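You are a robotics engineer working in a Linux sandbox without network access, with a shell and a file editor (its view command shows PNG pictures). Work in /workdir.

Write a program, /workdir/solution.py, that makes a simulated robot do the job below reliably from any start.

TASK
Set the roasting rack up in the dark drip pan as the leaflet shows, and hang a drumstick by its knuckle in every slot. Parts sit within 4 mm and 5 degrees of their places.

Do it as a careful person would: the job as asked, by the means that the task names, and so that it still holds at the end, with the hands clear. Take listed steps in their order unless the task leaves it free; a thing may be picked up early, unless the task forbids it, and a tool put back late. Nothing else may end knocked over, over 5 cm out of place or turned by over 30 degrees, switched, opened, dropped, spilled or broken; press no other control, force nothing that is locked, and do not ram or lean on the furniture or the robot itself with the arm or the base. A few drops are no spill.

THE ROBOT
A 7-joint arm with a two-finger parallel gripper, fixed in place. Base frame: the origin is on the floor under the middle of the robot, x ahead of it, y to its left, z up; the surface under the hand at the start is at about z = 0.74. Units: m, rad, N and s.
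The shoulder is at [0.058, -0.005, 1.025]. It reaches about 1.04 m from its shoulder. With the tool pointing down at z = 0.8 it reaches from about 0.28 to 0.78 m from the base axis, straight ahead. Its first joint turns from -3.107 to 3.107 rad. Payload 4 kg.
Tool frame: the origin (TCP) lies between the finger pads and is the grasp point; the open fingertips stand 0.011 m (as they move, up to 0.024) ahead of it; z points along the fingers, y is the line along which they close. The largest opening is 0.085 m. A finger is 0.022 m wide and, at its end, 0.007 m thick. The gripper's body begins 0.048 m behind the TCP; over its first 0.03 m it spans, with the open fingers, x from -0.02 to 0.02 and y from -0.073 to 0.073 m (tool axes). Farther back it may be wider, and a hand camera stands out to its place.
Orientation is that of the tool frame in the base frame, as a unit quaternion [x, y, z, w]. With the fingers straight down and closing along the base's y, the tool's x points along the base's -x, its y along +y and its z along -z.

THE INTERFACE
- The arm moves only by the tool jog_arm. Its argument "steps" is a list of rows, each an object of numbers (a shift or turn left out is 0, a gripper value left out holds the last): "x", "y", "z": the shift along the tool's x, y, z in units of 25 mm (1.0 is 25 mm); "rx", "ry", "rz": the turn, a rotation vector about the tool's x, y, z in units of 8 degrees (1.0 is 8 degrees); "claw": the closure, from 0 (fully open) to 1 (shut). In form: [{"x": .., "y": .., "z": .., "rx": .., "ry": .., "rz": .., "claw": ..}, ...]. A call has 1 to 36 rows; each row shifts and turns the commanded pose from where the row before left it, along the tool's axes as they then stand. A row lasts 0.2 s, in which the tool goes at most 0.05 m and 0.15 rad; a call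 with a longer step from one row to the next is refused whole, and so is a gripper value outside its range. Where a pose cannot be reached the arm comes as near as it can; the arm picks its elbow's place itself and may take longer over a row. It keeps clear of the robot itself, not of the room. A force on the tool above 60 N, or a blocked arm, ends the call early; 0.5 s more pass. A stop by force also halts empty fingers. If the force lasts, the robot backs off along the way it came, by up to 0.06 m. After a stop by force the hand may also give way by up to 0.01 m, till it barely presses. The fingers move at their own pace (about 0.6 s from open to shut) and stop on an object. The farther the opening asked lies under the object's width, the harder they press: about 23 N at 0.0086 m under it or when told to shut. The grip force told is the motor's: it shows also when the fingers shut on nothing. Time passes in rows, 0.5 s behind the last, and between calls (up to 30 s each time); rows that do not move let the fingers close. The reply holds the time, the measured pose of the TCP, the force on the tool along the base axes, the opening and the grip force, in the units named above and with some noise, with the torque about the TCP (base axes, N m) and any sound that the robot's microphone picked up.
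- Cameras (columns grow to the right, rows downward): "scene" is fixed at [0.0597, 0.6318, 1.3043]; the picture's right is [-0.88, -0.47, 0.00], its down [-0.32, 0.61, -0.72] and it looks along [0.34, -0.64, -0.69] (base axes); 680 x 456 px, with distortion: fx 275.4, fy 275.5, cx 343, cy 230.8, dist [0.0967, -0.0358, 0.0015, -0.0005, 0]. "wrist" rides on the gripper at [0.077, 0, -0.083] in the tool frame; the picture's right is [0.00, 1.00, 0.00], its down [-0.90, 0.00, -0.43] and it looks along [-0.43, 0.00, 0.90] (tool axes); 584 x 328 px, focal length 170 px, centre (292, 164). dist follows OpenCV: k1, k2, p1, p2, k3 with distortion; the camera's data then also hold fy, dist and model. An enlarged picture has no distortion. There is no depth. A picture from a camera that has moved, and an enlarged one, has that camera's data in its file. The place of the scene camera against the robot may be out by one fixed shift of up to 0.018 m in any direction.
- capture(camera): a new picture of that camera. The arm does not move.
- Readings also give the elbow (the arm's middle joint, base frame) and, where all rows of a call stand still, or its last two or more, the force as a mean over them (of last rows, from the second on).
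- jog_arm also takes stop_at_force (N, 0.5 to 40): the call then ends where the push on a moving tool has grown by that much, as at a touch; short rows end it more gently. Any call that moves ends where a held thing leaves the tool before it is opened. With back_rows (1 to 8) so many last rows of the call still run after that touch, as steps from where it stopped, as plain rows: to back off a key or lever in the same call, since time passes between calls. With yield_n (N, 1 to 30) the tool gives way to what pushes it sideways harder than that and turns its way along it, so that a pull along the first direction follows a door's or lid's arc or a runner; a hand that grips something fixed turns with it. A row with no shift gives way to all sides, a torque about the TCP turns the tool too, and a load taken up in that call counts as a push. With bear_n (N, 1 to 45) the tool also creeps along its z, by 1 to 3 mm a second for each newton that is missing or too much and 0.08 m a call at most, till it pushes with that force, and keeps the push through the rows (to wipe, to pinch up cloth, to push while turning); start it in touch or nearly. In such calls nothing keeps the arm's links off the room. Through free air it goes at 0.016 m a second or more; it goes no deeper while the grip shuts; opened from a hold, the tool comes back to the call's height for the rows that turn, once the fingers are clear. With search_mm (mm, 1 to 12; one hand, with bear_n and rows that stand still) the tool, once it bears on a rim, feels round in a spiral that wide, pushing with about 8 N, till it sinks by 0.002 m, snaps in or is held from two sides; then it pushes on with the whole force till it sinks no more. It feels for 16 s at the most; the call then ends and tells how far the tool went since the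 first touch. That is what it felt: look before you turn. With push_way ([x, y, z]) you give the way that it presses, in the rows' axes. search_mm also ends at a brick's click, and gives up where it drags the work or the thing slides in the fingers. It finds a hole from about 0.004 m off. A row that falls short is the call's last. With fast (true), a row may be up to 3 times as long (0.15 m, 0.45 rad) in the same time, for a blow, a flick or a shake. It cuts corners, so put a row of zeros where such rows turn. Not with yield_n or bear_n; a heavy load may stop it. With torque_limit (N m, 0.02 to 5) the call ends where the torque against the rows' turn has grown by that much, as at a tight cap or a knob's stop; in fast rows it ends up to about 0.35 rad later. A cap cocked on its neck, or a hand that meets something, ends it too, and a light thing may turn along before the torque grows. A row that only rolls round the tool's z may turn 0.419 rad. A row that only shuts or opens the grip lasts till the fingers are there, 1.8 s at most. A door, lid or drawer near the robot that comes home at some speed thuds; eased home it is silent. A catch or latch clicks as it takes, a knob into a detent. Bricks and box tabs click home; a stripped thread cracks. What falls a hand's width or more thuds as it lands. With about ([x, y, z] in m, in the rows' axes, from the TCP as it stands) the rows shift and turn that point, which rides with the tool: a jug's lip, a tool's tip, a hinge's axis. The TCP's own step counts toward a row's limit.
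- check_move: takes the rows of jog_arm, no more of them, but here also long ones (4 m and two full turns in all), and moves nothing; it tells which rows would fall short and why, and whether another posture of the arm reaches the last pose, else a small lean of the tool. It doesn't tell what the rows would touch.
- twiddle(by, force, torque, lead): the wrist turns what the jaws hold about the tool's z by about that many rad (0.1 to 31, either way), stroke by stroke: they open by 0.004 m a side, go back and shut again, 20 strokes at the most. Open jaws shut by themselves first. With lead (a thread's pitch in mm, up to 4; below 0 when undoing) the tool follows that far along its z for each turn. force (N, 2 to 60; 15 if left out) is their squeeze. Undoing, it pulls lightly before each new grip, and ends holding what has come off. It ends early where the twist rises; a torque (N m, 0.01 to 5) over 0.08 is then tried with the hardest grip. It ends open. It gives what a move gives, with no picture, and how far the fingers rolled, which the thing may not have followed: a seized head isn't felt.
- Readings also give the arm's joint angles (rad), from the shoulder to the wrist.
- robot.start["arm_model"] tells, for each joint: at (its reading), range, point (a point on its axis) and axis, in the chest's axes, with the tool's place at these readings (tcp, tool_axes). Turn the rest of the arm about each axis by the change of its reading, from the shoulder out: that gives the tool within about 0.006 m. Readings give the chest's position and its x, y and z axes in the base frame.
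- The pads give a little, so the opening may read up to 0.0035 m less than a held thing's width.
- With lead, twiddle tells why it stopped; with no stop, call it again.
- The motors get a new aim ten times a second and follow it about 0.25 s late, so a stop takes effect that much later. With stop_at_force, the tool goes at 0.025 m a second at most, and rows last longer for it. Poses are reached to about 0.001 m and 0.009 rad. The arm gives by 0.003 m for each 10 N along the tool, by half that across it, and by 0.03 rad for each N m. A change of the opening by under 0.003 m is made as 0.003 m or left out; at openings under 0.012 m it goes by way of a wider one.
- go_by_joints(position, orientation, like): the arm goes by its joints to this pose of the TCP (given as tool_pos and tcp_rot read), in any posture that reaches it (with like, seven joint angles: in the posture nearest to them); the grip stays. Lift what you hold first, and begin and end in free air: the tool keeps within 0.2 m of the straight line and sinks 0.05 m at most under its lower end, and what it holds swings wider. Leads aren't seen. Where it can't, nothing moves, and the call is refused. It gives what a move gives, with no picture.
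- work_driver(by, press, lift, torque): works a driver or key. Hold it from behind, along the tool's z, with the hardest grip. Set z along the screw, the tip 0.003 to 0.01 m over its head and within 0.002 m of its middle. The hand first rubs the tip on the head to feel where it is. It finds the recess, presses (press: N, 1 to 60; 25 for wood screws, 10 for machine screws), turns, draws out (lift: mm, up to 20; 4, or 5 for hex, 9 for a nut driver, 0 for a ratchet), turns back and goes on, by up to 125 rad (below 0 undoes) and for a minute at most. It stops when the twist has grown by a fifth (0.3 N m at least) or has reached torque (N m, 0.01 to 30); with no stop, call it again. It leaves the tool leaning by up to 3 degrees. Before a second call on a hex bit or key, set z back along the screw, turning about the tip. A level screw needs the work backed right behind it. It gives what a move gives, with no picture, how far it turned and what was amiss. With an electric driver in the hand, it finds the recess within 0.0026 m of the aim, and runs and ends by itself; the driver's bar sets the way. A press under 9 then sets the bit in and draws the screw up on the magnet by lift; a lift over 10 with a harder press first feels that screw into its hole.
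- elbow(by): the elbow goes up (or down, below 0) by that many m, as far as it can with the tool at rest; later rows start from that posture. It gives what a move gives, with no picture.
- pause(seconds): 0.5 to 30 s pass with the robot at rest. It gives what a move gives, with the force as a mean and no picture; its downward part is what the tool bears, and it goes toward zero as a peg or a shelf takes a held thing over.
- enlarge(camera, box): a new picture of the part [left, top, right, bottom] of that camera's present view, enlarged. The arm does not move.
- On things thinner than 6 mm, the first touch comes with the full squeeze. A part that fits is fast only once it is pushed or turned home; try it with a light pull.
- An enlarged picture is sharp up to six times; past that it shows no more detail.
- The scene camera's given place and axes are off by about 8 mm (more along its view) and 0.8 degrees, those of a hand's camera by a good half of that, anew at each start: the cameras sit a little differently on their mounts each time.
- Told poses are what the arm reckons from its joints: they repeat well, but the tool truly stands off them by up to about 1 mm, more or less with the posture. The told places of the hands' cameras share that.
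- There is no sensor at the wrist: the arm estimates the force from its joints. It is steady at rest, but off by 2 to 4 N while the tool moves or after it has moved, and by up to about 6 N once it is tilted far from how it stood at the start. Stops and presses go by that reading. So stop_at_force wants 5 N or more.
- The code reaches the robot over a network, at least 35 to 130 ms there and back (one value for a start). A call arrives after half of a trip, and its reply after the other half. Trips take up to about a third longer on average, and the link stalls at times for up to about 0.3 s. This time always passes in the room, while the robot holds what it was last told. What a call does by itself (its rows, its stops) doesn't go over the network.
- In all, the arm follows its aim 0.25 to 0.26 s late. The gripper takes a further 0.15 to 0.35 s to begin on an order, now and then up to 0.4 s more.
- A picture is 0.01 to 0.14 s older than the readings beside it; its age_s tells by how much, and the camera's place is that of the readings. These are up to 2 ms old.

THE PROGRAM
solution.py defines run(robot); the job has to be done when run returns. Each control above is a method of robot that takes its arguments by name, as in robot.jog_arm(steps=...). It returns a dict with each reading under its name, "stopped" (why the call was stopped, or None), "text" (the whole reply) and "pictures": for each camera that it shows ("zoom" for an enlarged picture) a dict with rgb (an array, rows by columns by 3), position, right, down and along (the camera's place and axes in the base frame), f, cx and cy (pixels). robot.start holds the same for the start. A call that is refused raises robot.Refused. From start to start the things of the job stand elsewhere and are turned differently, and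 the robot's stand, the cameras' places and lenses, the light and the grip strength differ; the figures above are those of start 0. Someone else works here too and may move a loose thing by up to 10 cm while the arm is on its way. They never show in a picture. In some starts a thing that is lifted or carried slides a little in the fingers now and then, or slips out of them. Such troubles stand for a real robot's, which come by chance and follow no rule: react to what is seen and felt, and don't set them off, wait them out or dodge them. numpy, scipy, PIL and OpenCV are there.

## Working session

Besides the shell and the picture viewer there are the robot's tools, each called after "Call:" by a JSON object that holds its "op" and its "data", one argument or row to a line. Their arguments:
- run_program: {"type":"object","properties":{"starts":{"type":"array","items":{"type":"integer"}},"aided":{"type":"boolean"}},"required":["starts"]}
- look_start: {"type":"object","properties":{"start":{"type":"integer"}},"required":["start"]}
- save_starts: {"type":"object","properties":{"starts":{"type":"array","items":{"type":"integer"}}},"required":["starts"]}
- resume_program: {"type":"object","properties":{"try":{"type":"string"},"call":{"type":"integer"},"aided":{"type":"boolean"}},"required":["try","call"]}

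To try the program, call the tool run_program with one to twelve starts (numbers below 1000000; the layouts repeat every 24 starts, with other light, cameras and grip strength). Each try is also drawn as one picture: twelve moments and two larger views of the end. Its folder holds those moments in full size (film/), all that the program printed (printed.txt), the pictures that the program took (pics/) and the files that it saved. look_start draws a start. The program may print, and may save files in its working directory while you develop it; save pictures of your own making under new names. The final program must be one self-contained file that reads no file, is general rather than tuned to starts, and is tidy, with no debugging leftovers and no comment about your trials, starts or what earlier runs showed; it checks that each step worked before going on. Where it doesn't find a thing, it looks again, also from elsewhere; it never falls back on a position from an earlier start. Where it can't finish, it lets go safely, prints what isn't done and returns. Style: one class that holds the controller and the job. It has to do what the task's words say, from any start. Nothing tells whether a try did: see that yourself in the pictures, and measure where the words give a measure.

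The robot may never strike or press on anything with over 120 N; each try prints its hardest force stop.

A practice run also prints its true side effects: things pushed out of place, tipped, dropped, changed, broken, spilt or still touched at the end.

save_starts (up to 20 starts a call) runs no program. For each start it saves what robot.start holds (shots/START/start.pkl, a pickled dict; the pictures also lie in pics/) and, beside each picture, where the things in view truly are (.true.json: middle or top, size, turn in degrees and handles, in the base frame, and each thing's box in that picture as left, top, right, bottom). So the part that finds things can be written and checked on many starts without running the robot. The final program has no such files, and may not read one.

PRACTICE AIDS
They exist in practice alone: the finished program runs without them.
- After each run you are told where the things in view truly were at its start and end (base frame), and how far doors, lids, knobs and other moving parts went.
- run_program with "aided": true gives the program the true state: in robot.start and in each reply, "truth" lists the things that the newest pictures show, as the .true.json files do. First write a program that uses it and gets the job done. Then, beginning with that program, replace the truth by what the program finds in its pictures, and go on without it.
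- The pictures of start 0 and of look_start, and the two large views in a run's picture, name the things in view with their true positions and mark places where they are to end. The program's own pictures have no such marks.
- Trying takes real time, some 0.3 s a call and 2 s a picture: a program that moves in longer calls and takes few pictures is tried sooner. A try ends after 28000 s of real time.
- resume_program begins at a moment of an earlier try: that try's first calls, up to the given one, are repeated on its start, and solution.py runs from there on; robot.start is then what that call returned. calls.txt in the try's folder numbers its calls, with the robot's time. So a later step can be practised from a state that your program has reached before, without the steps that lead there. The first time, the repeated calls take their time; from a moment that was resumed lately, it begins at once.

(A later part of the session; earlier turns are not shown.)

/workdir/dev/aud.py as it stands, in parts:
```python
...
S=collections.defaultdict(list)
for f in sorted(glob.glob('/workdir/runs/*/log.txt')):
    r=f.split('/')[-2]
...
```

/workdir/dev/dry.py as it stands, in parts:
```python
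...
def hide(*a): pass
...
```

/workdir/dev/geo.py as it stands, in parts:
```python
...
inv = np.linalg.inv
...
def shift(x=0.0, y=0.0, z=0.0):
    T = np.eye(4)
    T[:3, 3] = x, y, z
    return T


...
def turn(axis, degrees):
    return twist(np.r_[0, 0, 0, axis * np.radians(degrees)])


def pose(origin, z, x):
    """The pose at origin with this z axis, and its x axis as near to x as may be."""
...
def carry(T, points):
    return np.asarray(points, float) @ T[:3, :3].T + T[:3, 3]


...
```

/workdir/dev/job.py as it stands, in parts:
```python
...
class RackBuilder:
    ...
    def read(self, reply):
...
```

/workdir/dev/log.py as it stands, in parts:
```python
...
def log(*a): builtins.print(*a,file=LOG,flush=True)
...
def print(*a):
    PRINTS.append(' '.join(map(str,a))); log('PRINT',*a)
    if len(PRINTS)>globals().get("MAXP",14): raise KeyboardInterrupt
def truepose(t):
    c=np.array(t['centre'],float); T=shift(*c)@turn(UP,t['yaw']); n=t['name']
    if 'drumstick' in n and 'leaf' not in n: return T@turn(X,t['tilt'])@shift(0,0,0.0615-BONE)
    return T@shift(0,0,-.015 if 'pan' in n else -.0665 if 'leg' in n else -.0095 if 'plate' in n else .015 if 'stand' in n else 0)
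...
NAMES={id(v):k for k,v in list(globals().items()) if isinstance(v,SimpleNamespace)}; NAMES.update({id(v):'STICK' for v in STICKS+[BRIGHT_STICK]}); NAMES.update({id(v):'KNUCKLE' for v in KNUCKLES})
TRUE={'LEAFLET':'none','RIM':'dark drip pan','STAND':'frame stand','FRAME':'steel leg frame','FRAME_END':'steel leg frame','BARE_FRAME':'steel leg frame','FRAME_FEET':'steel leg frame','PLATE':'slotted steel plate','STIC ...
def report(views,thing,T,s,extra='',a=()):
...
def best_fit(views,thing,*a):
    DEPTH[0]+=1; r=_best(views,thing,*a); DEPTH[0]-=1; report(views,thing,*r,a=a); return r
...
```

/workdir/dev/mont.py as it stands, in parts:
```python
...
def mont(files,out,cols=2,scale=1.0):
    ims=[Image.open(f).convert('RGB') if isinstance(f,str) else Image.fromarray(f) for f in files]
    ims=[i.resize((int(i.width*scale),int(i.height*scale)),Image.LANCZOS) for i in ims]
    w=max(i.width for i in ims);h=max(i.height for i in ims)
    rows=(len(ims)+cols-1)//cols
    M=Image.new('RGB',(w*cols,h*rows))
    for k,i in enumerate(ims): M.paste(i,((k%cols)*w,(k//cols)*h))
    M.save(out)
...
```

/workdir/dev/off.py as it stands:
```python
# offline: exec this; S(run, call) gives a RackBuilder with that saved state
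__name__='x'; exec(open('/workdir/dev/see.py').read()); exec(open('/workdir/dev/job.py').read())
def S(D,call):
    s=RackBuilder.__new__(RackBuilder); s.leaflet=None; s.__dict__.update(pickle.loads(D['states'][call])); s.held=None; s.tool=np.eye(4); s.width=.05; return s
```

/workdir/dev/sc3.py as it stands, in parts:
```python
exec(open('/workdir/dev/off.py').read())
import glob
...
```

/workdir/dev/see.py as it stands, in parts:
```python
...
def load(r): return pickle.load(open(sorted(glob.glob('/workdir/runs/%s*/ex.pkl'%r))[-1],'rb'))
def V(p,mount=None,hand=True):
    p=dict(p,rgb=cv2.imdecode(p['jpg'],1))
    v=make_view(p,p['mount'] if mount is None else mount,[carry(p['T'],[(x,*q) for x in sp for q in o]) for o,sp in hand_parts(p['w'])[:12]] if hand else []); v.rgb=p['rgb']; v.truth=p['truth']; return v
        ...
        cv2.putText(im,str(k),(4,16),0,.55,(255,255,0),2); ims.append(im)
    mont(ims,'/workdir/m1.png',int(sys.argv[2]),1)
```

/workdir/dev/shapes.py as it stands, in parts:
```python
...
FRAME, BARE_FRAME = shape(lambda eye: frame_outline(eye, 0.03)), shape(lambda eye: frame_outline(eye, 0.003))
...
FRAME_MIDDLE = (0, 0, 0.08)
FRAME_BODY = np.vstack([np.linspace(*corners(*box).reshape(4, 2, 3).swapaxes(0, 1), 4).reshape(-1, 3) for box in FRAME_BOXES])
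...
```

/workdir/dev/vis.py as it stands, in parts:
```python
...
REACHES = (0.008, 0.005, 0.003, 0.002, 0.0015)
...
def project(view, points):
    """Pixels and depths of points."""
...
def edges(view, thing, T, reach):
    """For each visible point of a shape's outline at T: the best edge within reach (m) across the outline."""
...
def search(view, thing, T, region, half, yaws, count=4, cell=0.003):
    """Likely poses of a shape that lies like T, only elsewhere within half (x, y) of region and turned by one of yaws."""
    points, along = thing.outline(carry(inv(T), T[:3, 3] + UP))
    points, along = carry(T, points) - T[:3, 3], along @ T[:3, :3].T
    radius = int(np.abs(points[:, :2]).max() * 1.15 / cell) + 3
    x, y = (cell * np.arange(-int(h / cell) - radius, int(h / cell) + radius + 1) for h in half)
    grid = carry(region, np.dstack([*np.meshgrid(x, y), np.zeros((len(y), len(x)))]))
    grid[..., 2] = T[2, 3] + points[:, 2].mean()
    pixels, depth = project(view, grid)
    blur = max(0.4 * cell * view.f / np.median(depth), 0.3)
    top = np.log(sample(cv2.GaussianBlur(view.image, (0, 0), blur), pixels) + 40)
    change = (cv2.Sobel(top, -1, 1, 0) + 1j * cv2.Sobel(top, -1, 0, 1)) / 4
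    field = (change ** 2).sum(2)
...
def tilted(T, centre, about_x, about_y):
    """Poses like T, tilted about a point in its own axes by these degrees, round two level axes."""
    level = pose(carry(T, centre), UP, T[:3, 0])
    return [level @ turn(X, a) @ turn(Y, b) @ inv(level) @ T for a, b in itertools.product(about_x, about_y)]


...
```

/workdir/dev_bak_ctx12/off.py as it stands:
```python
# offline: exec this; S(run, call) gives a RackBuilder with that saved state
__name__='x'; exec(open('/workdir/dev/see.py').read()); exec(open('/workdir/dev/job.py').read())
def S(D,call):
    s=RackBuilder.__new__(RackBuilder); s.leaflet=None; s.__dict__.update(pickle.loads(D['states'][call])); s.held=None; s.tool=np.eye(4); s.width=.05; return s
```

```bash
cd /workdir; for r in runs/052_*; do echo == $r; grep -E "DROP|BARE_FRAME find_fallen|PRINT|hold " $r/log.txt | cut -c1-130 | head -24; done
```

```text
== runs/052_start150
    hold 0 [350.  70.   5.]
DROP frame 0 [ 82.3  36.2 167.4]
PRINT Trouble with far: (drop)
    fit 17 BARE_FRAME find_fallen_frame 0.56 [-99.5 -75.6  58.2 104.9   1.2  -1.1] 
    fit 18 BARE_FRAME find_fallen_frame 0.60 [-58.2 225.   10.4 -51.3  80.2 -63.8] 
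    fit 19 BARE_FRAME find_fallen_frame 0.61 [ 66.1 -43.1   8.1 -66.8 -69.5  69.3] 
    fit 20 BARE_FRAME find_fallen_frame 0.64 [-182.8    0.7  -10.6  -80.    15.8   15.8] 
    fit 21 BARE_FRAME find_fallen_frame 0.53 [-72.6 -77.2  24.5  80.4  -8.7  21.3] 
    fit 22 BARE_FRAME find_fallen_frame 0.49 [-34.1  70.  -11.8  45.7  64.3  54.7] 
    fit 23 BARE_FRAME find_fallen_frame 0.68 [-96.7 -97.7  -9.2  84.7 -10.7  16.3] 
    fit 27 BARE_FRAME find_fallen_frame 0.41 [-96.6 -97.   -6.9  90.2   0.8   0.3] 
    fit 27 BARE_FRAME find_fallen_frame 0.38 [-96.4 -97.   -8.5  89.5   0.9   0. ] 
    fit 27 BARE_FRAME find_fallen_frame 0.36 [-96.3 -97.1 -10.3  88.5   0.8   0.1] 
    fit 28 BARE_FRAME find_fallen_frame 0.59 [-33.5  54.2 -13.1  54.8  56.4  76. ] 
    fit 29 BARE_FRAME find_fallen_frame 0.56 [ 45.2  42.8 -15.5  55.3 -59.  -75. ] 
    fit 30 BARE_FRAME find_fallen_frame 0.66 [ -84.1 -307.9  -13.1  -78.9   -7.7   -1.8] 
    fit 31 BARE_FRAME find_fallen_frame 0.55 [-112.4  -97.1   24.1   99.6   -7.1   16.3] 
    fit 32 BARE_FRAME find_fallen_frame 0.64 [ 27.5 -39.1  21.3  56.8 -56.7 -76.3] 
    hold 0 [350. -11.   5.]
    fit 41 BARE_FRAME find_fallen_frame 0.94 [ 33.6 -73.9  22.1 -79.9  45.2 -44.8] 
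    fit 45 BARE_FRAME find_fallen_frame 0.69 [ 35.7 -73.7   9.8 -75.   41.  -49.4] 
    fit 45 BARE_FRAME find_fallen_frame 0.67 [ 35.8 -73.8   9.5 -74.6  41.2 -49.2] 
    fit 45 BARE_FRAME find_fallen_frame 0.66 [ 35.7 -73.8   9.9 -74.9  41.2 -49.3] 
    hold 34 [35. 48. 13.]
== runs/052_start151
    hold 0 [350. -10.   5.]
DROP frame 1 [195.1   1.4 164.9]
PRINT Trouble with far: (drop)
    fit 17 BARE_FRAME find_fallen_frame 0.90 [  2.  -68.4  79.3 -97.6   7.4  10.2] 
    fit 21 BARE_FRAME find_fallen_frame 0.53 [  1.4 -67.6  69.4 -95.6   7.1   9.3] 
    fit 21 BARE_FRAME find_fallen_frame 0.51 [  1.8 -66.8  73.9 -98.6   7.1   9.2] 
    fit 21 BARE_FRAME find_fallen_frame 0.51 [  1.8 -66.9  73.7 -98.5   7.    9.2] 
    hold 128 [228. -29.  31.]
PRINT Trouble with far: it lay badly and has been laid down anew
    fit 28 BARE_FRAME find_fallen_frame 0.93 [ -1.9 -74.7  97.3 -83.   12.7  17.2] 
    fit 32 BARE_FRAME find_fallen_frame 0.60 [ -0.3 -66.4  77.3 -93.    0.3   0.5] 
    fit 32 BARE_FRAME find_fallen_frame 0.57 [ -0.5 -66.4  75.2 -92.    0.   -0. ] 
    fit 32 BARE_FRAME find_fallen_frame 0.48 [ -0.4 -66.3  63.9 -86.6  -0.4  -0.3] 
    hold 4 [ 3. 76.  4.]
    hold 1 [350.  66.   5.]
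DROP frame 0 [260.6  55.  162.3]
PRINT Trouble with near: (drop)
    fit 44 BARE_FRAME find_fallen_frame 0.87 [-2.  11.6  2.1 73.2 38.1 51.8] 
    fit 48 BARE_FRAME find_fallen_frame 0.63 [ 0.8 12.  -6.7 67.8 36.2 49.7] 
    fit 48 BARE_FRAME find_fallen_frame 0.56 [ 0.1 12.9 -2.2 71.6 34.3 52.5] 
    fit 48 BARE_FRAME find_fallen_frame 0.56 [-1.2 12.8  2.8 74.  36.2 51.6] 
    hold 22 [ -1. 136.   6.]
PRINT Trouble with near: it slipped out of the fingers
    fit 57 BARE_FRAME find_fallen_frame 0.98 [  1.8 -62.4  56.7 -83.2 -11.1  -9.5] 
== runs/052_start152
    hold 0 [351.  69.   5.]
DROP frame 2 [-41.6  19.7 171. ]
PRINT Trouble with far: (drop)
    fit 20 BARE_FRAME find_fallen_frame 0.77 [ 173.5  176.7   91.4 -124.1  -23.7    6.3] 
    fit 24 BARE_FRAME find_fallen_frame 0.40 [ 178.8  169.8   89.  -121.4  -21.    16.5] 
    fit 24 BARE_FRAME find_fallen_frame 0.39 [ 178.5  168.7   87.9 -120.2  -21.6   15.3] 
    fit 24 BARE_FRAME find_fallen_frame 0.38 [ 178.9  168.7   87.4 -120.2  -21.2   15.8] 
    fit 25 BARE_FRAME find_fallen_frame 0.66 [ 104.3  149.6   90.6 -124.1  -24.    14.9] 
    fit 26 BARE_FRAME find_fallen_frame 0.65 [-17.9 -73.7  58.4 -98.4  21.2  10.3] 
    fit 27 BARE_FRAME find_fallen_frame 0.62 [211.3  80.8  21.5  74.1  15.2  17.5] 
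    fit 28 BARE_FRAME find_fallen_frame 0.58 [ 59.    1.1  74.7  75.3 -81.9 -34.3] 
    fit 29 BARE_FRAME find_fallen_frame 0.56 [ 41.1  54.8  51.2  52.6 -82.5 -50.7] 
    fit 30 BARE_FRAME find_fallen_frame 0.55 [248.5   7.9  35.7 -91.3  -1.5  -2. ] 
    fit 31 BARE_FRAME find_fallen_frame 0.57 [ 57.1 -18.4  56.5 -62.2 -82.7  47.7] 
    fit 32 BARE_FRAME find_fallen_frame 0.56 [-52.  -77.1  36.6 -87.3  23.7  -6.1] 
    fit 33 BARE_FRAME find_fallen_frame 0.62 [ 19.1 345.5  56.2  99.9  16.7  16.4] 
    fit 34 BARE_FRAME find_fallen_frame 0.63 [-36.7 -87.   39.  -80.2  22.5  -1.1] 
    fit 35 BARE_FRAME find_fallen_frame 0.62 [145.3  59.1  55.3  93.5  19.1  12.8] 
    hold 0 [350.  -8.   5.]
PRINT Trouble with far: it slipped out of the fingers
    fit 48 BARE_FRAME find_fallen_frame 0.78 [ 186.6 -138.1  101.6 -100.2   25.5  -24.8] 
    fit 52 BARE_FRAME find_fallen_frame 0.39 [ 193.5 -119.6  107.1 -119.6   31.3  -24.2] 
    fit 52 BARE_FRAME find_fallen_frame 0.38 [ 192.6 -117.5  107.8 -120.9   31.2  -25.7] 
    fit 52 BARE_FRAME find_fallen_frame 0.38 [ 192.6 -117.9  107.  -120.5   31.2  -25.7] 
== runs/052_start153
    hold 0 [350.  70.   5.]
DROP frame 4 [ -7.7  98.6 178. ]
PRINT Trouble with far: (drop)
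    fit 18 BARE_FRAME find_fallen_frame 0.60 [262.2  72.4  35.1  85.3   8.3  -8.6] 
    fit 19 BARE_FRAME find_fallen_frame 0.65 [257.7  72.   33.2  75.6  -3.3   4.1] 
    fit 20 BARE_FRAME find_fallen_frame 0.70 [ -33.9  -95.2   50.3 -100.6    7.3    0.8] 
    fit 24 BARE_FRAME find_fallen_frame 0.19 [-29.9 -89.9  38.1 -86.  -10.4 -11.6] 
    fit 24 BARE_FRAME find_fallen_frame 0.23 [-27.6 -89.2  32.8 -81.3 -12.4 -13. ] 
    fit 24 BARE_FRAME find_fallen_frame 0.23 [-27.  -89.   32.1 -80.4 -13.3 -13.6] 
    fit 25 BARE_FRAME find_fallen_frame 0.65 [256.5  73.7  59.6  83.9   9.3  -8.6] 
    fit 26 BARE_FRAME find_fallen_frame 0.79 [  -3.5  -60.4  102.7 -115.6   -1.8   -3.9] 
    fit 30 BARE_FRAME find_fallen_frame 0.65 [  -3.   -66.2   82.8 -104.2   -5.8   -7.6] 
    fit 30 BARE_FRAME find_fallen_frame 0.58 [  -2.2  -66.    81.2 -104.4   -3.7   -5.5] 
    fit 30 BARE_FRAME find_fallen_frame 0.58 [  -2.4  -66.3   80.8 -104.    -4.1   -5.9] 
    hold 118 [221. 172.  40.]
PRINT Trouble with far: it lay badly and has been laid down anew
    fit 37 BARE_FRAME find_fallen_frame 1.00 [  0.3 -69.5  74.7 -89.6  -2.8  -3.8] 
    fit 41 BARE_FRAME find_fallen_frame 0.54 [ -0.1 -66.6  61.4 -86.6  -1.3  -1.6] 
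    fit 41 BARE_FRAME find_fallen_frame 0.51 [ -0.6 -66.7  62.6 -87.4  -1.4  -2. ] 
    fit 41 BARE_FRAME find_fallen_frame 0.48 [ -0.3 -66.6  62.1 -87.2  -0.9  -1.3] 
    hold 4 [ 1. 70.  2.]
    hold 0 [351. -14.   5.]
DROP frame 3 [-15.5 -66.1 176.3]
PRINT Trouble with near: (drop)
== runs/052_start154
    hold 0 [350.  70.   5.]
DROP frame 3 [ -2.1 113.6 180.2]
PRINT Trouble with far: (drop)
    fit 18 BARE_FRAME find_fallen_frame 0.64 [239.9 -59.   28.6  58.8 -53.3 -33.6] 
    fit 19 BARE_FRAME find_fallen_frame 0.64 [197.4  14.7  28.6  77.4 -26.8 -65.2] 
    fit 20 BARE_FRAME find_fallen_frame 0.49 [-146.7    6.7    9.   -54.6  -77.2   63.5] 
    fit 21 BARE_FRAME find_fallen_frame 0.64 [238.9 -55.9  61.7  83.3 -34.3 -60.4] 
    fit 22 BARE_FRAME find_fallen_frame 0.45 [-196.3    8.   -14.5   56.7   54.    61. ] 
    fit 23 BARE_FRAME find_fallen_frame 0.54 [-137.7    2.9  -23.2  -42.8  -44.8   79.3] 
    fit 24 BARE_FRAME find_fallen_frame 0.58 [ 41.8  58.  -13.5  61.5 -54.8 -75.6] 
    fit 25 BARE_FRAME find_fallen_frame 0.57 [535.8 -90.1  81.  -98.8 -34.4  -0.8] 
    fit 26 BARE_FRAME find_fallen_frame 0.63 [ 301.1   -8.7   84.8 -100.9   55.9  -47.5] 
    fit 27 BARE_FRAME find_fallen_frame 0.63 [285.2  44.3  76.  -79.3  47.1 -46.8] 
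    fit 28 BARE_FRAME find_fallen_frame 0.54 [200.9  10.1  32.1  69.7 -36.1 -53.9] 
    hold 0 [351.  -9.   5.]
    fit 37 BARE_FRAME find_fallen_frame 0.51 [-64.4 -14.8  75.8  90.8   3.4  33.7] 
    fit 38 BARE_FRAME find_fallen_frame 0.58 [ -34.3 -168.3   27.    98.6    0.    -2. ] 
    fit 39 BARE_FRAME find_fallen_frame 0.53 [ 19.2 298.5  57.7  77.4  21.7  25.1] 
    fit 40 BARE_FRAME find_fallen_frame 0.69 [-43.9 -85.1 -15.2 -87.4  16.5  16.7] 
    fit 44 BARE_FRAME find_fallen_frame 0.35 [-43.8 -85.7  -2.3 -92.8   0.9   1.6] 
    fit 44 BARE_FRAME find_fallen_frame 0.35 [-43.7 -85.7  -3.1 -92.4  -0.8  -0.3] 
    fit 44 BARE_FRAME find_fallen_frame 0.34 [-43.7 -85.3   2.  -95.   -0.6  -0.2] 
    fit 45 BARE_FRAME find_fallen_frame 0.58 [ 75.  261.   25.3 -79.4 -21.7  24.1] 
    fit 46 BARE_FRAME find_fallen_frame 0.54 [ 176.1 -106.6   -9.3   39.1   68.1   63.3] 
== runs/052_start155
    hold 4 [350. -10.   5.]
DROP frame 3 [  0.2 113.6 177.9]
PRINT Trouble with far: (drop)
    fit 18 BARE_FRAME find_fallen_frame 0.67 [  23.6  121.1 -143.9   83.5   18.    59.2] 
    fit 19 BARE_FRAME find_fallen_frame 0.59 [ 110.6  130.8 -157.8   87.3   27.4   30.4] 
    fit 20 BARE_FRAME find_fallen_frame 0.70 [  96.    63.9 -108.9   90.1   10.1   -3.9] 
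    fit 24 BARE_FRAME find_fallen_frame 0.30 [  48.4  112.9 -125.3  106.4    0.2   -1.7] 
    fit 24 BARE_FRAME find_fallen_frame 0.29 [  48.7  111.3 -121.4  109.5    0.6   -2. ] 
    fit 24 BARE_FRAME find_fallen_frame 0.27 [  48.8  111.8 -123.4  108.4    0.5   -2.1] 
    fit 25 BARE_FRAME find_fallen_frame 0.65 [  56.9  123.4 -238.8   77.6   17.5   58.4] 
    fit 26 BARE_FRAME find_fallen_frame 0.50 [-202.4 -154.3   -0.5  -55.6   85.1  -65.1] 
    fit 27 BARE_FRAME find_fallen_frame 0.64 [-29.5 -49.1 -17.8 -55.2  69.9 -55.1] 
    fit 28 BARE_FRAME find_fallen_frame 0.62 [175.9 -37.2  50.3  76.1 -78.9 -62.4] 
    fit 29 BARE_FRAME find_fallen_frame 0.55 [  49.3  -29.3 -181.4   56.2   27.8   43. ] 
    fit 30 BARE_FRAME find_fallen_frame 0.71 [  62.4   60.1 -125.4  -76.4    8.2   23.8] 
    fit 34 BARE_FRAME find_fallen_frame 0.31 [  86.1   48.7 -156.9   42.5  -66.1  -52.3] 
    fit 34 BARE_FRAME find_fallen_frame 0.31 [  84.9   50.5 -160.9   40.9  -66.6  -50.3] 
    fit 34 BARE_FRAME find_fallen_frame 0.31 [  84.6   50.6 -161.9   40.8  -66.4  -50.3] 
    fit 35 BARE_FRAME find_fallen_frame 0.54 [ 160.2 -105.2 -163.6  -61.5  -58.4   72.5] 
    fit 36 BARE_FRAME find_fallen_frame 0.64 [-242.5  -12.8   32.7  -87.2   -1.2   -1.4] 
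    hold 4 [350.  69.   5.]
    fit 45 BARE_FRAME find_fallen_frame 0.96 [-40.2  -8.6  11.2  77.5 -26.8 -28.9] 
    fit 49 BARE_FRAME find_fallen_frame 0.63 [-43.4 -13.3  -4.4  74.9 -20.8 -36. ] 
    fit 49 BARE_FRAME find_fallen_frame 0.59 [-42.5 -12.9  -1.5  76.3 -22.  -35.1] 
== runs/052_start16
    hold 0 [350.  70.   5.]
    hold 0 [350. -10.   5.]
PRINT Trouble with plate: it slipped out of the fingers
PRINT OK
== runs/052_start168
    hold 0 [350.  70.   5.]
DROP frame 2 [-41.7  20.  170.5]
PRINT Trouble with far: (drop)
    fit 19 BARE_FRAME find_fallen_frame 0.70 [ 243.4  -42.8  112.6 -125.7   15.7   -6.6] 
    fit 23 BARE_FRAME find_fallen_frame 0.48 [ 237.9  -46.4  117.7 -124.5   15.9   -8.9] 
    fit 23 BARE_FRAME find_fallen_frame 0.47 [ 238.   -45.6  119.  -125.2   15.9   -8.6] 
    fit 23 BARE_FRAME find_fallen_frame 0.45 [ 236.6  -45.9  118.  -124.7   15.5  -10. ] 
    hold 40 [-34. -59.  69.]
PRINT Trouble with far: the frame isn't where it was
    fit 30 BARE_FRAME find_fallen_frame 0.56 [ 220.9 -135.    74.2   75.8   -0.5  -27.7] 
    fit 31 BARE_FRAME find_fallen_frame 0.55 [ -32.9 -311.7   71.1  -49.3   88.9  -64.2] 
    fit 32 BARE_FRAME find_fallen_frame 0.61 [ 86.1 -17.5  89.4 -89.   11.2 -11.4] 
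    fit 33 BARE_FRAME find_fallen_frame 0.64 [ 218.8 -141.4   38.1   81.5    3.6  -28. ] 
    fit 34 BARE_FRAME find_fallen_frame 0.85 [-0.9 65.9 75.4 91.8 -1.6  2.2] 
    fit 38 BARE_FRAME find_fallen_frame 0.62 [ -0.6  67.3  62.8  88.3 -10.6  11.1] 
    fit 38 BARE_FRAME find_fallen_frame 0.56 [ -0.5  67.3  62.6  88.2 -10.7  11.2] 
    fit 38 BARE_FRAME find_fallen_frame 0.55 [ -0.7  67.3  63.9  89.1 -10.4  10.9] 
    hold 128 [ 224. -109.   15.]
PRINT Trouble with far: it lay badly and has been laid down anew
    fit 45 BARE_FRAME find_fallen_frame 0.99 [-0.2 69.3 68.3 85.3 -1.6  3.6] 
    fit 49 BARE_FRAME find_fallen_frame 0.61 [-0.7 67.  63.1 87.4 -2.2  3.3] 
    fit 49 BARE_FRAME find_fallen_frame 0.58 [-0.5 67.  61.6 86.8 -1.2  2.3] 
    fit 49 BARE_FRAME find_fallen_frame 0.53 [ 0.  67.  61.1 86.5  0.1  0.6] 
    hold 4 [-3. 71.  2.]
== runs/052_start169
    hold 0 [350.  70.   5.]
DROP frame 1 [ 29.8  29.2 169.3]
PRINT Trouble with far: (drop)
    fit 17 BARE_FRAME find_fallen_frame 0.57 [238.9 275.7  92.5 118.5   3.2   7.1] 
    fit 18 BARE_FRAME find_fallen_frame 0.64 [167.   33.6  64.  -79.1  -4.8   9.5] 
    fit 19 BARE_FRAME find_fallen_frame 0.70 [ -6.3 -46.7  37.2 -82.2  -5.6   6.7] 
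    fit 23 BARE_FRAME find_fallen_frame 0.25 [  6.4 -44.9  42.5 -76.6 -20.3  -1. ] 
    fit 23 BARE_FRAME find_fallen_frame 0.24 [  9.1 -43.   39.2 -74.2 -15.8   4.3] 
    fit 23 BARE_FRAME find_fallen_frame 0.26 [ 11.7 -42.9  41.8 -75.2 -14.3   7.1] 
    fit 24 BARE_FRAME find_fallen_frame 0.63 [190.  -43.9 101.2  90.8  -6.6  21.3] 
    fit 25 BARE_FRAME find_fallen_frame 0.92 [ -0.1  65.5  89.1 106.4  -1.8   1.2] 
    fit 29 BARE_FRAME find_fallen_frame 0.67 [ -1.1  66.5  83.  105.9  -4.    4.5] 
    fit 29 BARE_FRAME find_fallen_frame 0.64 [ -1.1  66.7  82.4 105.6  -4.1   4.6] 
    fit 29 BARE_FRAME find_fallen_frame 0.63 [ -1.   66.6  82.7 105.8  -3.9   4.4] 
    hold 118 [ 203. -101.   40.]
PRINT Trouble with far: it lay badly and has been laid down anew
    fit 36 BARE_FRAME find_fallen_frame 1.00 [-0.5 67.8 77.6 88.9  5.3 -6.2] 
    fit 40 BARE_FRAME find_fallen_frame 0.57 [-0.2 64.9 76.6 93.   1.4 -1.3] 
    fit 40 BARE_FRAME find_fallen_frame 0.55 [-0.3 65.  75.7 92.1  0.8 -0.7] 
    fit 40 BARE_FRAME find_fallen_frame 0.45 [-1.1 64.4 63.  87.2  0.1  0.4] 
    hold 4 [-1. 69.  4.]
PRINT Trouble with far: it slipped out of the fingers
    fit 47 BARE_FRAME find_fallen_frame 0.96 [ -3.   64.6  81.7  85.3 -13.9  15.2] 
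    fit 51 BARE_FRAME find_fallen_frame 0.57 [-1.1 65.  75.9 92.5  0.2  0.3] 
== runs/052_start170
    hold 0 [350.  70.   5.]
DROP frame 4 [-21.9  67.1 175.1]
PRINT Trouble with far: (drop)
    fit 18 BARE_FRAME find_fallen_frame 0.62 [222.   28.8 -11.1  87.4   1.   -1.1] 
    fit 19 BARE_FRAME find_fallen_frame 0.65 [227.5  32.3   6.3  90.2   0.2   0.2] 
    fit 20 BARE_FRAME find_fallen_frame 0.57 [ 86.8  39.4  25.9 -71.8 -71.6  62.6] 
    fit 21 BARE_FRAME find_fallen_frame 0.64 [238.3  29.3  25.6  80.3  16.6 -13.2] 
    fit 22 BARE_FRAME find_fallen_frame 0.53 [218.5 130.1 -23.2 -64.  -14.3 -16.7] 
    fit 23 BARE_FRAME find_fallen_frame 0.53 [ 245.4   34.2   50.5 -100.5   -2.8   -8. ] 
    fit 24 BARE_FRAME find_fallen_frame 0.55 [ 78.2  43.2  20.  -76.  -76.1  63.3] 
    fit 25 BARE_FRAME find_fallen_frame 0.60 [423.9 338.8  46.3 104.7 -25.4  14.1] 
    fit 26 BARE_FRAME find_fallen_frame 0.64 [ 298.5  108.3   46.2 -109.8   -1.1   -5.2] 
    fit 27 BARE_FRAME find_fallen_frame 0.64 [233.9 120.5  37.9 -88.7  -8.7 -11.7] 
    fit 28 BARE_FRAME find_fallen_frame 0.61 [232.1  33.3  11.9  88.    3.5  -4.2] 
    hold 0 [350. -10.   5.]
    fit 37 BARE_FRAME find_fallen_frame 0.59 [112.3 179.2  54.9  83.  -62.  -61.6] 
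    fit 38 BARE_FRAME find_fallen_frame 0.55 [   3.9 -395.     1.7  -89.6   -1.1    1.2] 
    fit 39 BARE_FRAME find_fallen_frame 0.59 [-114.7   43.9   49.6   69.7   80.    64. ] 
    fit 40 BARE_FRAME find_fallen_frame 0.66 [-43.3 -83.7 -13.5 -87.5  14.6  14.6] 
    fit 41 BARE_FRAME find_fallen_frame 0.63 [-46.4  12.5   5.3 -66.7 -68.1  69.5] 
    fit 42 BARE_FRAME find_fallen_frame 0.58 [ 93.1  45.7  -5.6 -45.8 -68.5  63.8] 
    fit 43 BARE_FRAME find_fallen_frame 0.54 [ 78.4  43.8  19.7 -75.8 -76.   63.7] 
    fit 44 BARE_FRAME find_fallen_frame 0.60 [-156.6 -392.5   44.3 -105.6   24.1   13.5] 
    fit 45 BARE_FRAME find_fallen_frame 0.62 [ -43.4 -175.7    0.6   83.    -3.1    9.8] 
```

```bash
cd /workdir; cat > dev/ff0.py <<'E'
exec(open('/workdir/dev/off.py').read())
import os
eps=[]
for f in sorted(glob.glob('runs/*/log.txt')):
    if 'BARE_FRAME find_fallen' not in open(f).read() or int(f[5:8])<28: continue
    r=f.split('/')[1]; D=load(r); 
    if not D['states']: continue
    ks=sorted({k for k,n,T,s in D['fits'] if n=='BARE_FRAME' and D['pics'][k]['who']=='views' and D['pics'][k]['f']<200})
    seen=[]
    for k in ks:
        p=D['pics'][k]
        if not p['truth']: continue
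        c=max([c for c in D['states'] if c<=p['call']],default=None)
        if c is None: continue
        st=pickle.loads(D['states'][c]); pan=st['pan']
        fr=[t for t in p['truth'] if t['name']=='steel leg frame']
        def placed(t):
            u,v,z=carry(inv(pan),t['centre']); return t['tilt']<8 and (abs(u-.35)<.02 or abs(u)<.02 and abs(abs(v)-.122)<.01)
        fallen=[t for t in fr if not placed(t) and t['centre'][2]>.7]
        stand=[truepose(t) for t in fr if placed(t)]
        for t in fallen:
            e=next((e for e in seen if np.linalg.norm(np.subtract(e['t']['centre'],t['centre']))<.004),None)
            if e is None: e=dict(run=r,t=t,pics=[],st=st,standing=stand,ks=[]); seen.append(e)
            if len(e['pics'])<4: e['pics'].append(p); e['ks'].append(k)
    eps+=seen
pickle.dump(eps,open('dev/ff.pkl','wb'))
for i,e in enumerate(eps): print(i,e['run'],e['ks'],np.rint(1000*carry(inv(e['st']['pan']),e['t']['centre'])),e['t']['tilt'])
E
time python dev/ff0.py
```

```text
0 028_start30 [4] [-33. 155.  16.] 114
1 028_start30 [15] [-1.  8.  7.] 90
2 037_start72 [23] [ -18. -113.   18.] 82
3 040_start100 [21] [-10. -34.   7.] 90
4 041_start81 [33] [ 234. -143.   72.] 2
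5 041_start81 [33] [52. 57. 15.] 89
6 041_start97 [22] [-20.  54.   7.] 90
7 041_start97 [34, 71] [-0.  5.  7.] 90
8 041_start97 [60] [ 18. 171.  12.] 109
9 042_start81 [32] [-15. -29.  15.] 89
10 042_start81 [49] [ -29. -152.   17.] 116
11 042_start81 [60, 92] [-1.  8.  7.] 90
12 042_start81 [81] [ -25. -152.   17.] 116
13 044_start105 [16] [-10. -34.   7.] 90
14 044_start82 [16] [  8. -29.   7.] 90
15 052_start150 [17, 18, 19, 20] [139.  36.  70.] 76
16 052_start150 [41] [92. 83. 22.] 86
17 052_start150 [53, 74, 95, 116] [  81. -152.  213.] 92
18 052_start150 [54, 75, 96, 117] [ 132. -102.  220.] 91
19 052_start150 [59, 80, 101, 122] [  48. -218.  237.] 91
20 052_start150 [60, 81, 102, 123] [ 32. -92. 297.] 92
21 052_start150 [61, 82, 103, 124] [370. -15. 213.] 91
22 052_start150 [62, 83, 104, 125] [339.  41. 246.] 91
23 052_start150 [63, 84, 105, 126] [ 334. -120.  220.] 91
24 052_start150 [64, 85, 106, 127] [320.  45. 297.] 91
25 052_start150 [65, 86, 107, 128] [-31. -14. 213.] 91
26 052_start150 [66, 87, 108, 129] [ 21.  35. 219.] 91
27 052_start150 [67, 88, 109, 130] [ -67. -120.  220.] 91
28 052_start150 [68, 89, 110, 131] [-79.  45. 297.] 91
29 052_start151 [17] [221.  38.  24.] 102
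30 052_start151 [28] [-5. 11.  7.] 90
31 052_start151 [44] [ 54. 102.  19.] 84
32 052_start151 [57] [-25. -29.   7.] 90
33 052_start152 [20, 25, 26, 27] [188.  36.  38.] 124
34 052_start152 [48, 53, 54, 65] [198. -60.  24.] 91
35 052_start152 [48, 53, 54, 65] [201.  23.  22.] 106
36 052_start152 [95] [-5. 54.  7.] 90
37 052_start153 [18, 19, 20, 25] [218. 106.  26.] 109
38 052_start153 [37] [0. 4. 7.] 90
39 052_start153 [54] [ -15. -101.   16.] 82
40 052_start154 [18, 19, 20, 21] [129. 216.  31.] 121
41 052_start155 [18] [ 71.  96. 229.] 89
42 052_start155 [19] [127.  77. 234.] 89
43 052_start155 [20] [ 31. -15. 230.] 90
44 052_start155 [25] [ 89.  74. 298.] 90
45 052_start155 [26] [396. -48. 211.] 90
46 052_start155 [27] [ 332. -127.  231.] 90
47 052_start155 [28] [375. -61. 299.] 90
48 052_start155 [29] [-28. -20. 225.] 90
49 052_start155 [30] [ 28.  32. 230.] 90
50 052_start155 [35] [ -68. -128.  226.] 90
51 052_start155 [36] [-78.  42. 306.] 90
52 052_start155 [45] [-81.  53.  21.] 87
53 052_start155 [57] [-63.  -4.  20.] 102
54 052_start168 [19, 30, 31, 32] [207. -44.  18.] 94
55 052_start168 [45] [-4.  4.  7.] 90
56 052_start168 [67] [-187.   43.   36.] 107
57 052_start168 [83] [139.  64.  19.] 93
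58 052_start169 [17, 18, 19, 24] [212. -35.  24.] 108
59 052_start169 [36, 47] [-0.  5.  7.] 90
60 052_start169 [58] [-146.  -25.   20.] 90
61 052_start169 [75] [  8. -40.   7.] 90
62 052_start170 [18, 19, 20, 21] [267.  65.  68.] 116
real	0m3.125s
user	0m0.705s
sys	0m1.059s
```

```bash
cd /workdir; cat > dev/ff1.py <<'E'
exec(open('/workdir/dev/off.py').read())
import time
eps=pickle.load(open('dev/ff.pkl','rb'))
ims=[]
for i in (15,33,34,37,40,54,58,62):
    e=eps[i]
    for p in e['pics'][:2]:
        v=V(p); c=project(v,np.array(e['t']['centre']))[0]; x,y=np.clip(c,(75,60),(584-75,328-60)).astype(int)
        im=cv2.resize(v.rgb[y-60:y+60,x-75:x+75],None,fx=2.1,fy=2.1,interpolation=cv2.INTER_CUBIC); cv2.putText(im,str(i),(4,16),0,.55,(255,255,0),2); ims.append(im)
mont(ims,'/workdir/m1.png',4,1)
E
python dev/ff1.py
```

```text
(no output)
```

View /workdir/m1.png

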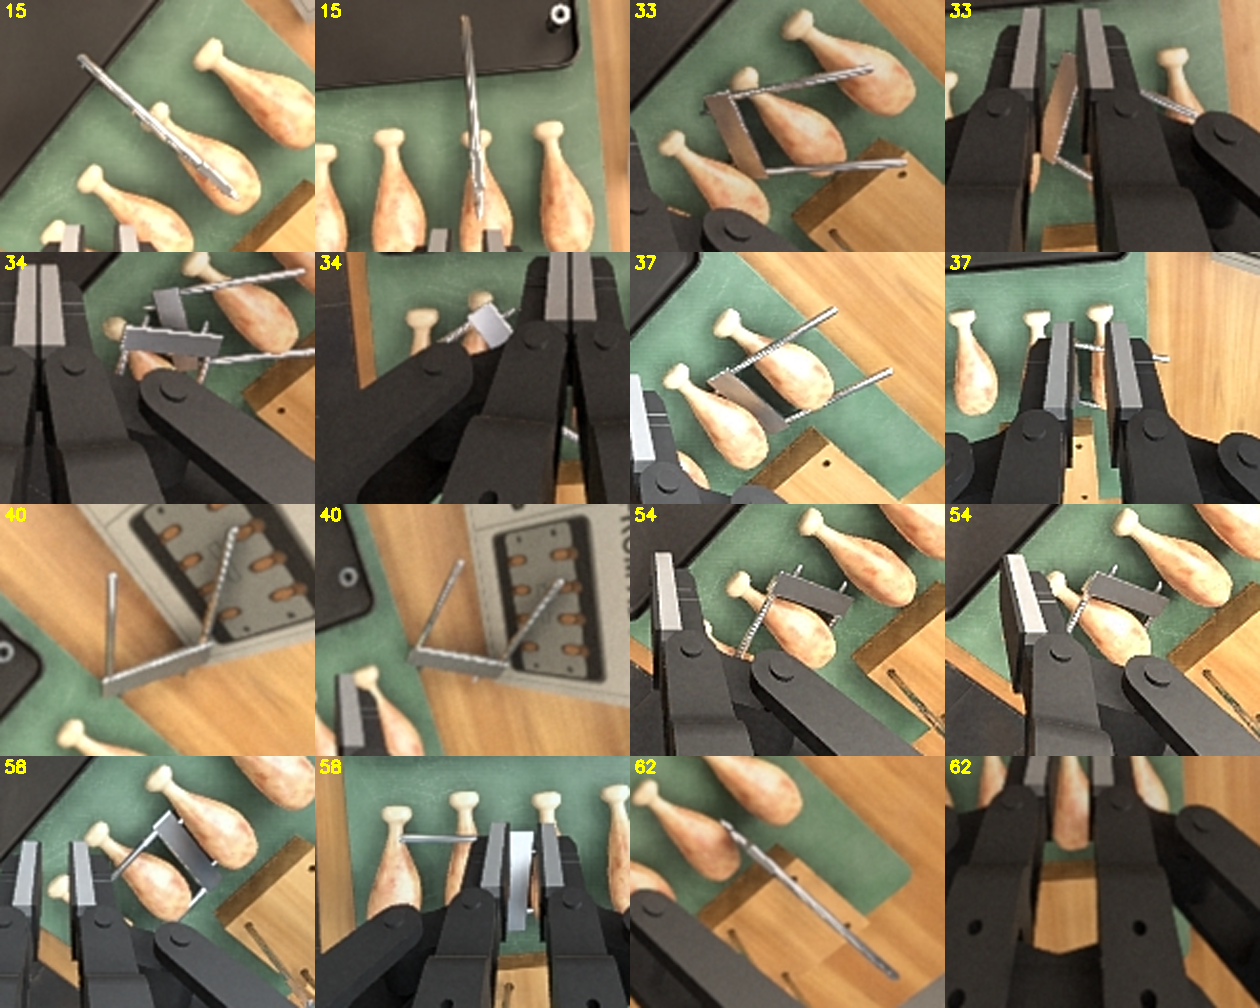

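```bash
cd /workdir; cat > dev/ff2.py <<'E'
exec(open('/workdir/dev/off.py').read())
import time,sys
eps=pickle.load(open('dev/ff.pkl','rb'))
bad={4,*range(17,29),*range(41,52)}
ATT={'flat':(0.008,90,0),'a110':(0.02,110,0),'a70':(0.02,70,0),'high':(0.04,90,0),'a128':(0.03,128,0),'a55':(0.04,52,0),
     'r+':(0.03,110,30),'r-':(0.03,110,-30),'side':(0.055,90,90),'up':(0.082,0,0)}
def parts(view,T):
    e=edges(view,BARE_FRAME,T,0.002)
    if e is None: return np.zeros(3),0
    P=BARE_FRAME.outline(carry(inv(T),view.pose[:3,3]))[0]
    lab=lambda p: np.where(p[:,2]>0.095,0,np.where(p[:,0]>0,1,2))
    good=e.weight*(np.abs(e.offset)<1.0)
    return np.array([good[lab(e.points)==k].sum()/max((lab(P)==k).sum(),1) for k in range(3)]),len(e.points)/len(P)
out=[]
for i,e in enumerate(eps):
    if i in bad or i%2!=int(sys.argv[1]): continue
    for k,p in zip(e['ks'],e['pics']):
        if len(e['pics'])==1 and e['t']['tilt']==90 and i>10: continue
        v=V(p); board=e['st']['board']; hide(v,[carry(T,FRAME_BODY) for T in e['standing']]); t=time.time(); res=[]
        for name,(z,pitch,roll) in ATT.items():
            F=board@shift(0,0,z)@turn(Y,roll)@turn(X,pitch)@shift(0,0,-0.08)
            for G in search(v,BARE_FRAME,F,board,(0.6,0.3),np.arange(0,360,5)):
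                T,s=best_fit([v],BARE_FRAME,tilted(G,FRAME_MIDDLE,(0,-12,12),(0,-20,20)),(5,8,5,8,5,8),(0.01,*REACHES[:4]))
                res.append((name,T,s,*parts(v,T)))
        out.append((i,k,res,time.time()-t))
pickle.dump(out,open('dev/ff2_%s.pkl'%sys.argv[1],'wb'))
E
(time OMP_NUM_THREADS=1 python dev/ff2.py 0) 2>&1 | grep -E "real|Err|line" & (OMP_NUM_THREADS=1 python dev/ff2.py 1); wait
cat > dev/ff3.py <<'E'
exec(open('/workdir/dev/off.py').read())
eps=pickle.load(open('dev/ff.pkl','rb'))
out=sorted(pickle.load(open('dev/ff2_0.pkl','rb'))+pickle.load(open('dev/ff2_1.pkl','rb')),key=lambda o:o[:2])
for i,k,res,t in out:
    e=eps[i]; p=e['pics'][e['ks'].index(k)]; v=V(p)
    cs=[np.array(t['centre']) for t in p['truth'] if t['name']=='steel leg frame']
    px=lambda c: project(v,np.array(c))[0]
    true=lambda T,c: np.linalg.norm(px(carry(T,(0,0,.0665)))-px(c))<7
    f=lambda r: r[3].mean()+r[3].min()
    T=[r for r in res if true(r[1],e['t']['centre'])]; F=[r for r in res if not any(true(r[1],c) for c in cs)]
    sh=lambda r:'%-5s %.2f %s vis %.2f f %.2f'%(r[0],r[2],r[3],r[4],f(r)) if r else '-'*40
    print(i,k,'T',sh(max(T,key=f,default=None)),'| F',sh(max(F,key=f,default=None)),'%.0fs'%t)
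E
python dev/ff3.py
```

```text
  File "/workdir/dev/ff2.py", line 22, in <module>
  File "<string>", line 121, in search
IndexError: index 78 is out of bounds for axis 1 with size 77
real	0m8.124sTraceback (most recent call last):
  File "/workdir/dev/ff2.py", line 22, in <module>
    for G in search(v,BARE_FRAME,F,board,(0.6,0.3),np.arange(0,360,5)):
             ~~~~~~^^^^^^^^^^^^^^^^^^^^^^^^^^^^^^^^^^^^^^^^^^^^^^^^^^^
  File "<string>", line 121, in search
IndexError: index 78 is out of bounds for axis 1 with size 77
Traceback (most recent call last):
  File "/workdir/dev/ff3.py", line 3, in <module>
    out=sorted(pickle.load(open('dev/ff2_0.pkl','rb'))+pickle.load(open('dev/ff2_1.pkl','rb')),key=lambda o:o[:2])
                           ~~~~^^^^^^^^^^^^^^^^^^^^^^
FileNotFoundError: [Errno 2] No such file or directory: 'dev/ff2_0.pkl'
```

```bash
cd /workdir; cp -r dev dev_bak_ctx13; python - <<'E'
import sys; sys.path.insert(0,'/workdir/dev'); from ed import *
sub('vis',"radius = int(np.abs(points[:, :2]).max() * 1.15 / cell) + 3","radius = int(np.linalg.norm(points[:, :2], axis=1).max() / cell) + 4")
E
(time OMP_NUM_THREADS=1 python dev/ff2.py 0) 2>&1 | grep -E "real|Err|line" & (OMP_NUM_THREADS=1 python dev/ff2.py 1); wait; python dev/ff3.py
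```

```text
real	3m52.286s
0 4 T a110  0.85 [0.72 1.   1.  ] vis 1.00 f 1.63 | F high  0.66 [0.62 0.57 0.93] vis 1.00 f 1.27 8s
1 15 T high  0.99 [0.95 1.   1.  ] vis 0.98 f 1.93 | F side  1.00 [1. 1. 1.] vis 1.00 f 2.00 8s
2 23 T a110  0.98 [0.97 0.97 1.  ] vis 1.00 f 1.95 | F flat  0.73 [0.63 0.83 0.83] vis 1.00 f 1.39 8s
3 21 T a70   0.98 [0.84 1.   1.  ] vis 0.93 f 1.79 | F up    0.82 [0.63 1.   1.  ] vis 1.00 f 1.50 8s
5 33 T flat  1.00 [0.89 1.   1.  ] vis 0.94 f 1.85 | F high  0.68 [0.51 0.76 1.  ] vis 1.00 f 1.26 8s
6 22 T high  1.00 [0.91 1.   1.  ] vis 0.95 f 1.87 | F side  0.71 [0.53 1.   0.77] vis 1.00 f 1.30 8s
7 34 T a110  0.98 [0.98 1.   0.97] vis 1.00 f 1.95 | F side  0.86 [1. 1. 1.] vis 1.00 f 2.00 8s
7 71 T high  0.98 [0.97 0.97 1.  ] vis 1.00 f 1.94 | F a70   0.70 [0.61 0.83 0.78] vis 1.00 f 1.35 8s
8 60 T a110  0.83 [0.68 1.   1.  ] vis 1.00 f 1.58 | F side  0.67 [0.53 1.   0.62] vis 1.00 f 1.25 8s
9 32 T a70   0.94 [0.9  0.62 1.  ] vis 0.91 f 1.46 | F up    0.82 [0.56 1.   1.  ] vis 1.00 f 1.41 8s
10 49 T a110  0.99 [0.99 1.   0.98] vis 1.00 f 1.97 | F up    0.91 [0.81 1.   1.  ] vis 1.00 f 1.74 8s
11 60 T a70   0.97 [0.96 1.   1.  ] vis 1.00 f 1.94 | F up    0.93 [0.84 1.   1.  ] vis 1.00 f 1.79 8s
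11 92 T a70   0.95 [0.94 0.97 1.  ] vis 1.00 f 1.92 | F a55   0.53 [0.48 0.67 0.54] vis 1.00 f 1.05 8s
12 81 T a110  0.98 [0.98 1.   1.  ] vis 1.00 f 1.98 | F up    0.93 [0.86 1.   1.  ] vis 1.00 f 1.81 8s
15 17 T ---------------------------------------- | F side  1.00 [1. 1. 1.] vis 1.00 f 2.00 8s
15 18 T ---------------------------------------- | F side  0.92 [0.83 1.   1.  ] vis 0.99 f 1.78 8s
15 19 T ---------------------------------------- | F a70   0.61 [0.67 0.53 0.61] vis 1.00 f 1.13 8s
15 20 T ---------------------------------------- | F high  0.62 [0.53 0.53 0.8 ] vis 0.94 f 1.14 8s
16 41 T ---------------------------------------- | F up    0.70 [0.66 0.69 0.59] vis 1.00 f 1.23 8s
29 17 T high  0.90 [0.89 1.   0.95] vis 1.00 f 1.83 | F side  0.99 [0.62 0.5  0.5 ] vis 0.58 f 1.04 8s
31 44 T a70   0.87 [0.82 0.72 1.  ] vis 0.96 f 1.57 | F a70   0.60 [0.41 0.79 0.87] vis 1.00 f 1.09 8s
33 20 T flat  0.57 [0.47 0.91 0.52] vis 1.00 f 1.10 | F up    0.80 [0.59 1.   0.97] vis 1.00 f 1.45 8s
33 25 T ---------------------------------------- | F a128  0.56 [0.65 0.43 0.51] vis 1.00 f 0.96 8s
33 26 T a110  0.65 [0.63 0.58 0.83] vis 1.00 f 1.26 | F up    0.97 [0.94 1.   1.  ] vis 1.00 f 1.92 8s
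33 27 T ---------------------------------------- | F up    0.97 [0.93 1.   1.  ] vis 1.00 f 1.91 8s
34 48 T ---------------------------------------- | F up    0.79 [0.6 1.  1. ] vis 1.00 f 1.47 8s
34 53 T ---------------------------------------- | F a128  0.58 [0.63 0.66 0.5 ] vis 1.00 f 1.10 8s
34 54 T a70   0.67 [0.61 0.88 0.65] vis 1.00 f 1.33 | F side  0.59 [0.46 0.87 0.5 ] vis 1.00 f 1.07 8s
34 65 T ---------------------------------------- | F up    0.81 [0.61 1.   1.  ] vis 1.00 f 1.47 8s
35 48 T ---------------------------------------- | F up    0.79 [0.6 1.  1. ] vis 1.00 f 1.47 9s
35 53 T ---------------------------------------- | F a128  0.58 [0.63 0.66 0.5 ] vis 1.00 f 1.10 8s
35 54 T flat  0.82 [0.72 0.97 0.95] vis 1.00 f 1.60 | F side  0.59 [0.46 0.87 0.5 ] vis 1.00 f 1.07 8s
35 65 T ---------------------------------------- | F up    0.81 [0.61 1.   1.  ] vis 1.00 f 1.47 8s
37 18 T r+    0.69 [0.73 0.6  0.71] vis 1.00 f 1.29 | F up    0.78 [0.64 0.95 0.95] vis 1.00 f 1.49 8s
37 19 T ---------------------------------------- | F up    0.81 [0.7 1.  1. ] vis 1.00 f 1.60 8s
37 20 T ---------------------------------------- | F up    0.98 [0.94 1.   1.  ] vis 1.00 f 1.92 8s
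37 25 T ---------------------------------------- | F up    0.97 [0.95 1.   1.  ] vis 1.00 f 1.93 8s
39 54 T a55   0.98 [0.96 1.   1.  ] vis 1.00 f 1.95 | F up    0.91 [0.95 0.88 1.  ] vis 1.00 f 1.82 8s
40 18 T r-    0.58 [0.62 0.69 0.47] vis 1.00 f 1.06 | F side  0.66 [0.52 1.   0.55] vis 1.00 f 1.22 8s
40 19 T a128  0.84 [0.8  0.91 0.91] vis 1.00 f 1.68 | F up    0.97 [0.94 1.   1.  ] vis 1.00 f 1.91 8s
40 20 T r-    0.51 [0.6  0.65 0.29] vis 1.00 f 0.80 | F up    0.69 [0.73 0.69 0.66] vis 1.00 f 1.35 8s
40 21 T r-    0.68 [0.43 0.93 0.98] vis 1.00 f 1.21 | F up    0.98 [0.95 1.   1.  ] vis 1.00 f 1.94 8s
52 45 T high  0.96 [0.96 1.   0.83] vis 0.97 f 1.76 | F up    0.80 [0.83 0.71 0.91] vis 1.00 f 1.52 8s
53 57 T flat  0.98 [0.96 0.64 1.  ] vis 0.91 f 1.50 | F flat  0.69 [0.57 0.74 0.84] vis 0.98 f 1.28 8s
54 19 T ---------------------------------------- | F side  0.74 [0.59 1.   0.84] vis 1.00 f 1.41 8s
54 30 T ---------------------------------------- | F up    0.74 [0.61 0.95 1.  ] vis 1.00 f 1.46 8s
54 31 T ---------------------------------------- | F flat  0.55 [0.56 0.51 0.58] vis 1.00 f 1.06 9s
54 32 T ---------------------------------------- | F side  0.65 [0.55 1.   0.54] vis 1.00 f 1.24 8s
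56 67 T a110  0.83 [0.93 0.88 0.79] vis 1.00 f 1.66 | F side  0.67 [0.55 1.   0.59] vis 1.00 f 1.26 8s
57 83 T a110  0.88 [0.82 1.   0.98] vis 1.00 f 1.75 | F a70   0.51 [0.58 0.41 0.46] vis 1.00 f 0.90 8s
58 17 T ---------------------------------------- | F side  0.54 [0.39 0.8  0.61] vis 1.00 f 0.99 8s
58 18 T ---------------------------------------- | F a70   0.46 [0.35 0.69 0.5 ] vis 1.00 f 0.86 8s
58 19 T a110  0.67 [0.52 0.98 0.66] vis 1.00 f 1.24 | F flat  0.70 [0.56 0.73 1.  ] vis 1.00 f 1.33 8s
58 24 T ---------------------------------------- | F side  0.75 [1. 1. 1.] vis 1.00 f 2.00 8s
59 36 T a110  1.00 [0.98 1.   1.  ] vis 0.99 f 1.97 | F up    0.86 [0.7 1.  1. ] vis 1.00 f 1.60 8s
59 47 T a110  0.99 [0.99 0.96 1.  ] vis 1.00 f 1.95 | F a110  0.69 [0.56 0.83 0.85] vis 1.00 f 1.31 8s
62 18 T ---------------------------------------- | F up    0.97 [0.95 1.   1.  ] vis 1.00 f 1.94 8s
62 19 T ---------------------------------------- | F side  0.65 [0.54 1.   0.51] vis 1.00 f 1.19 8s
62 20 T ---------------------------------------- | F up    0.90 [0.92 1.   0.79] vis 1.00 f 1.70 8s
62 21 T ---------------------------------------- | F up    0.93 [0.92 0.97 1.  ] vis 1.00 f 1.88 8s
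```

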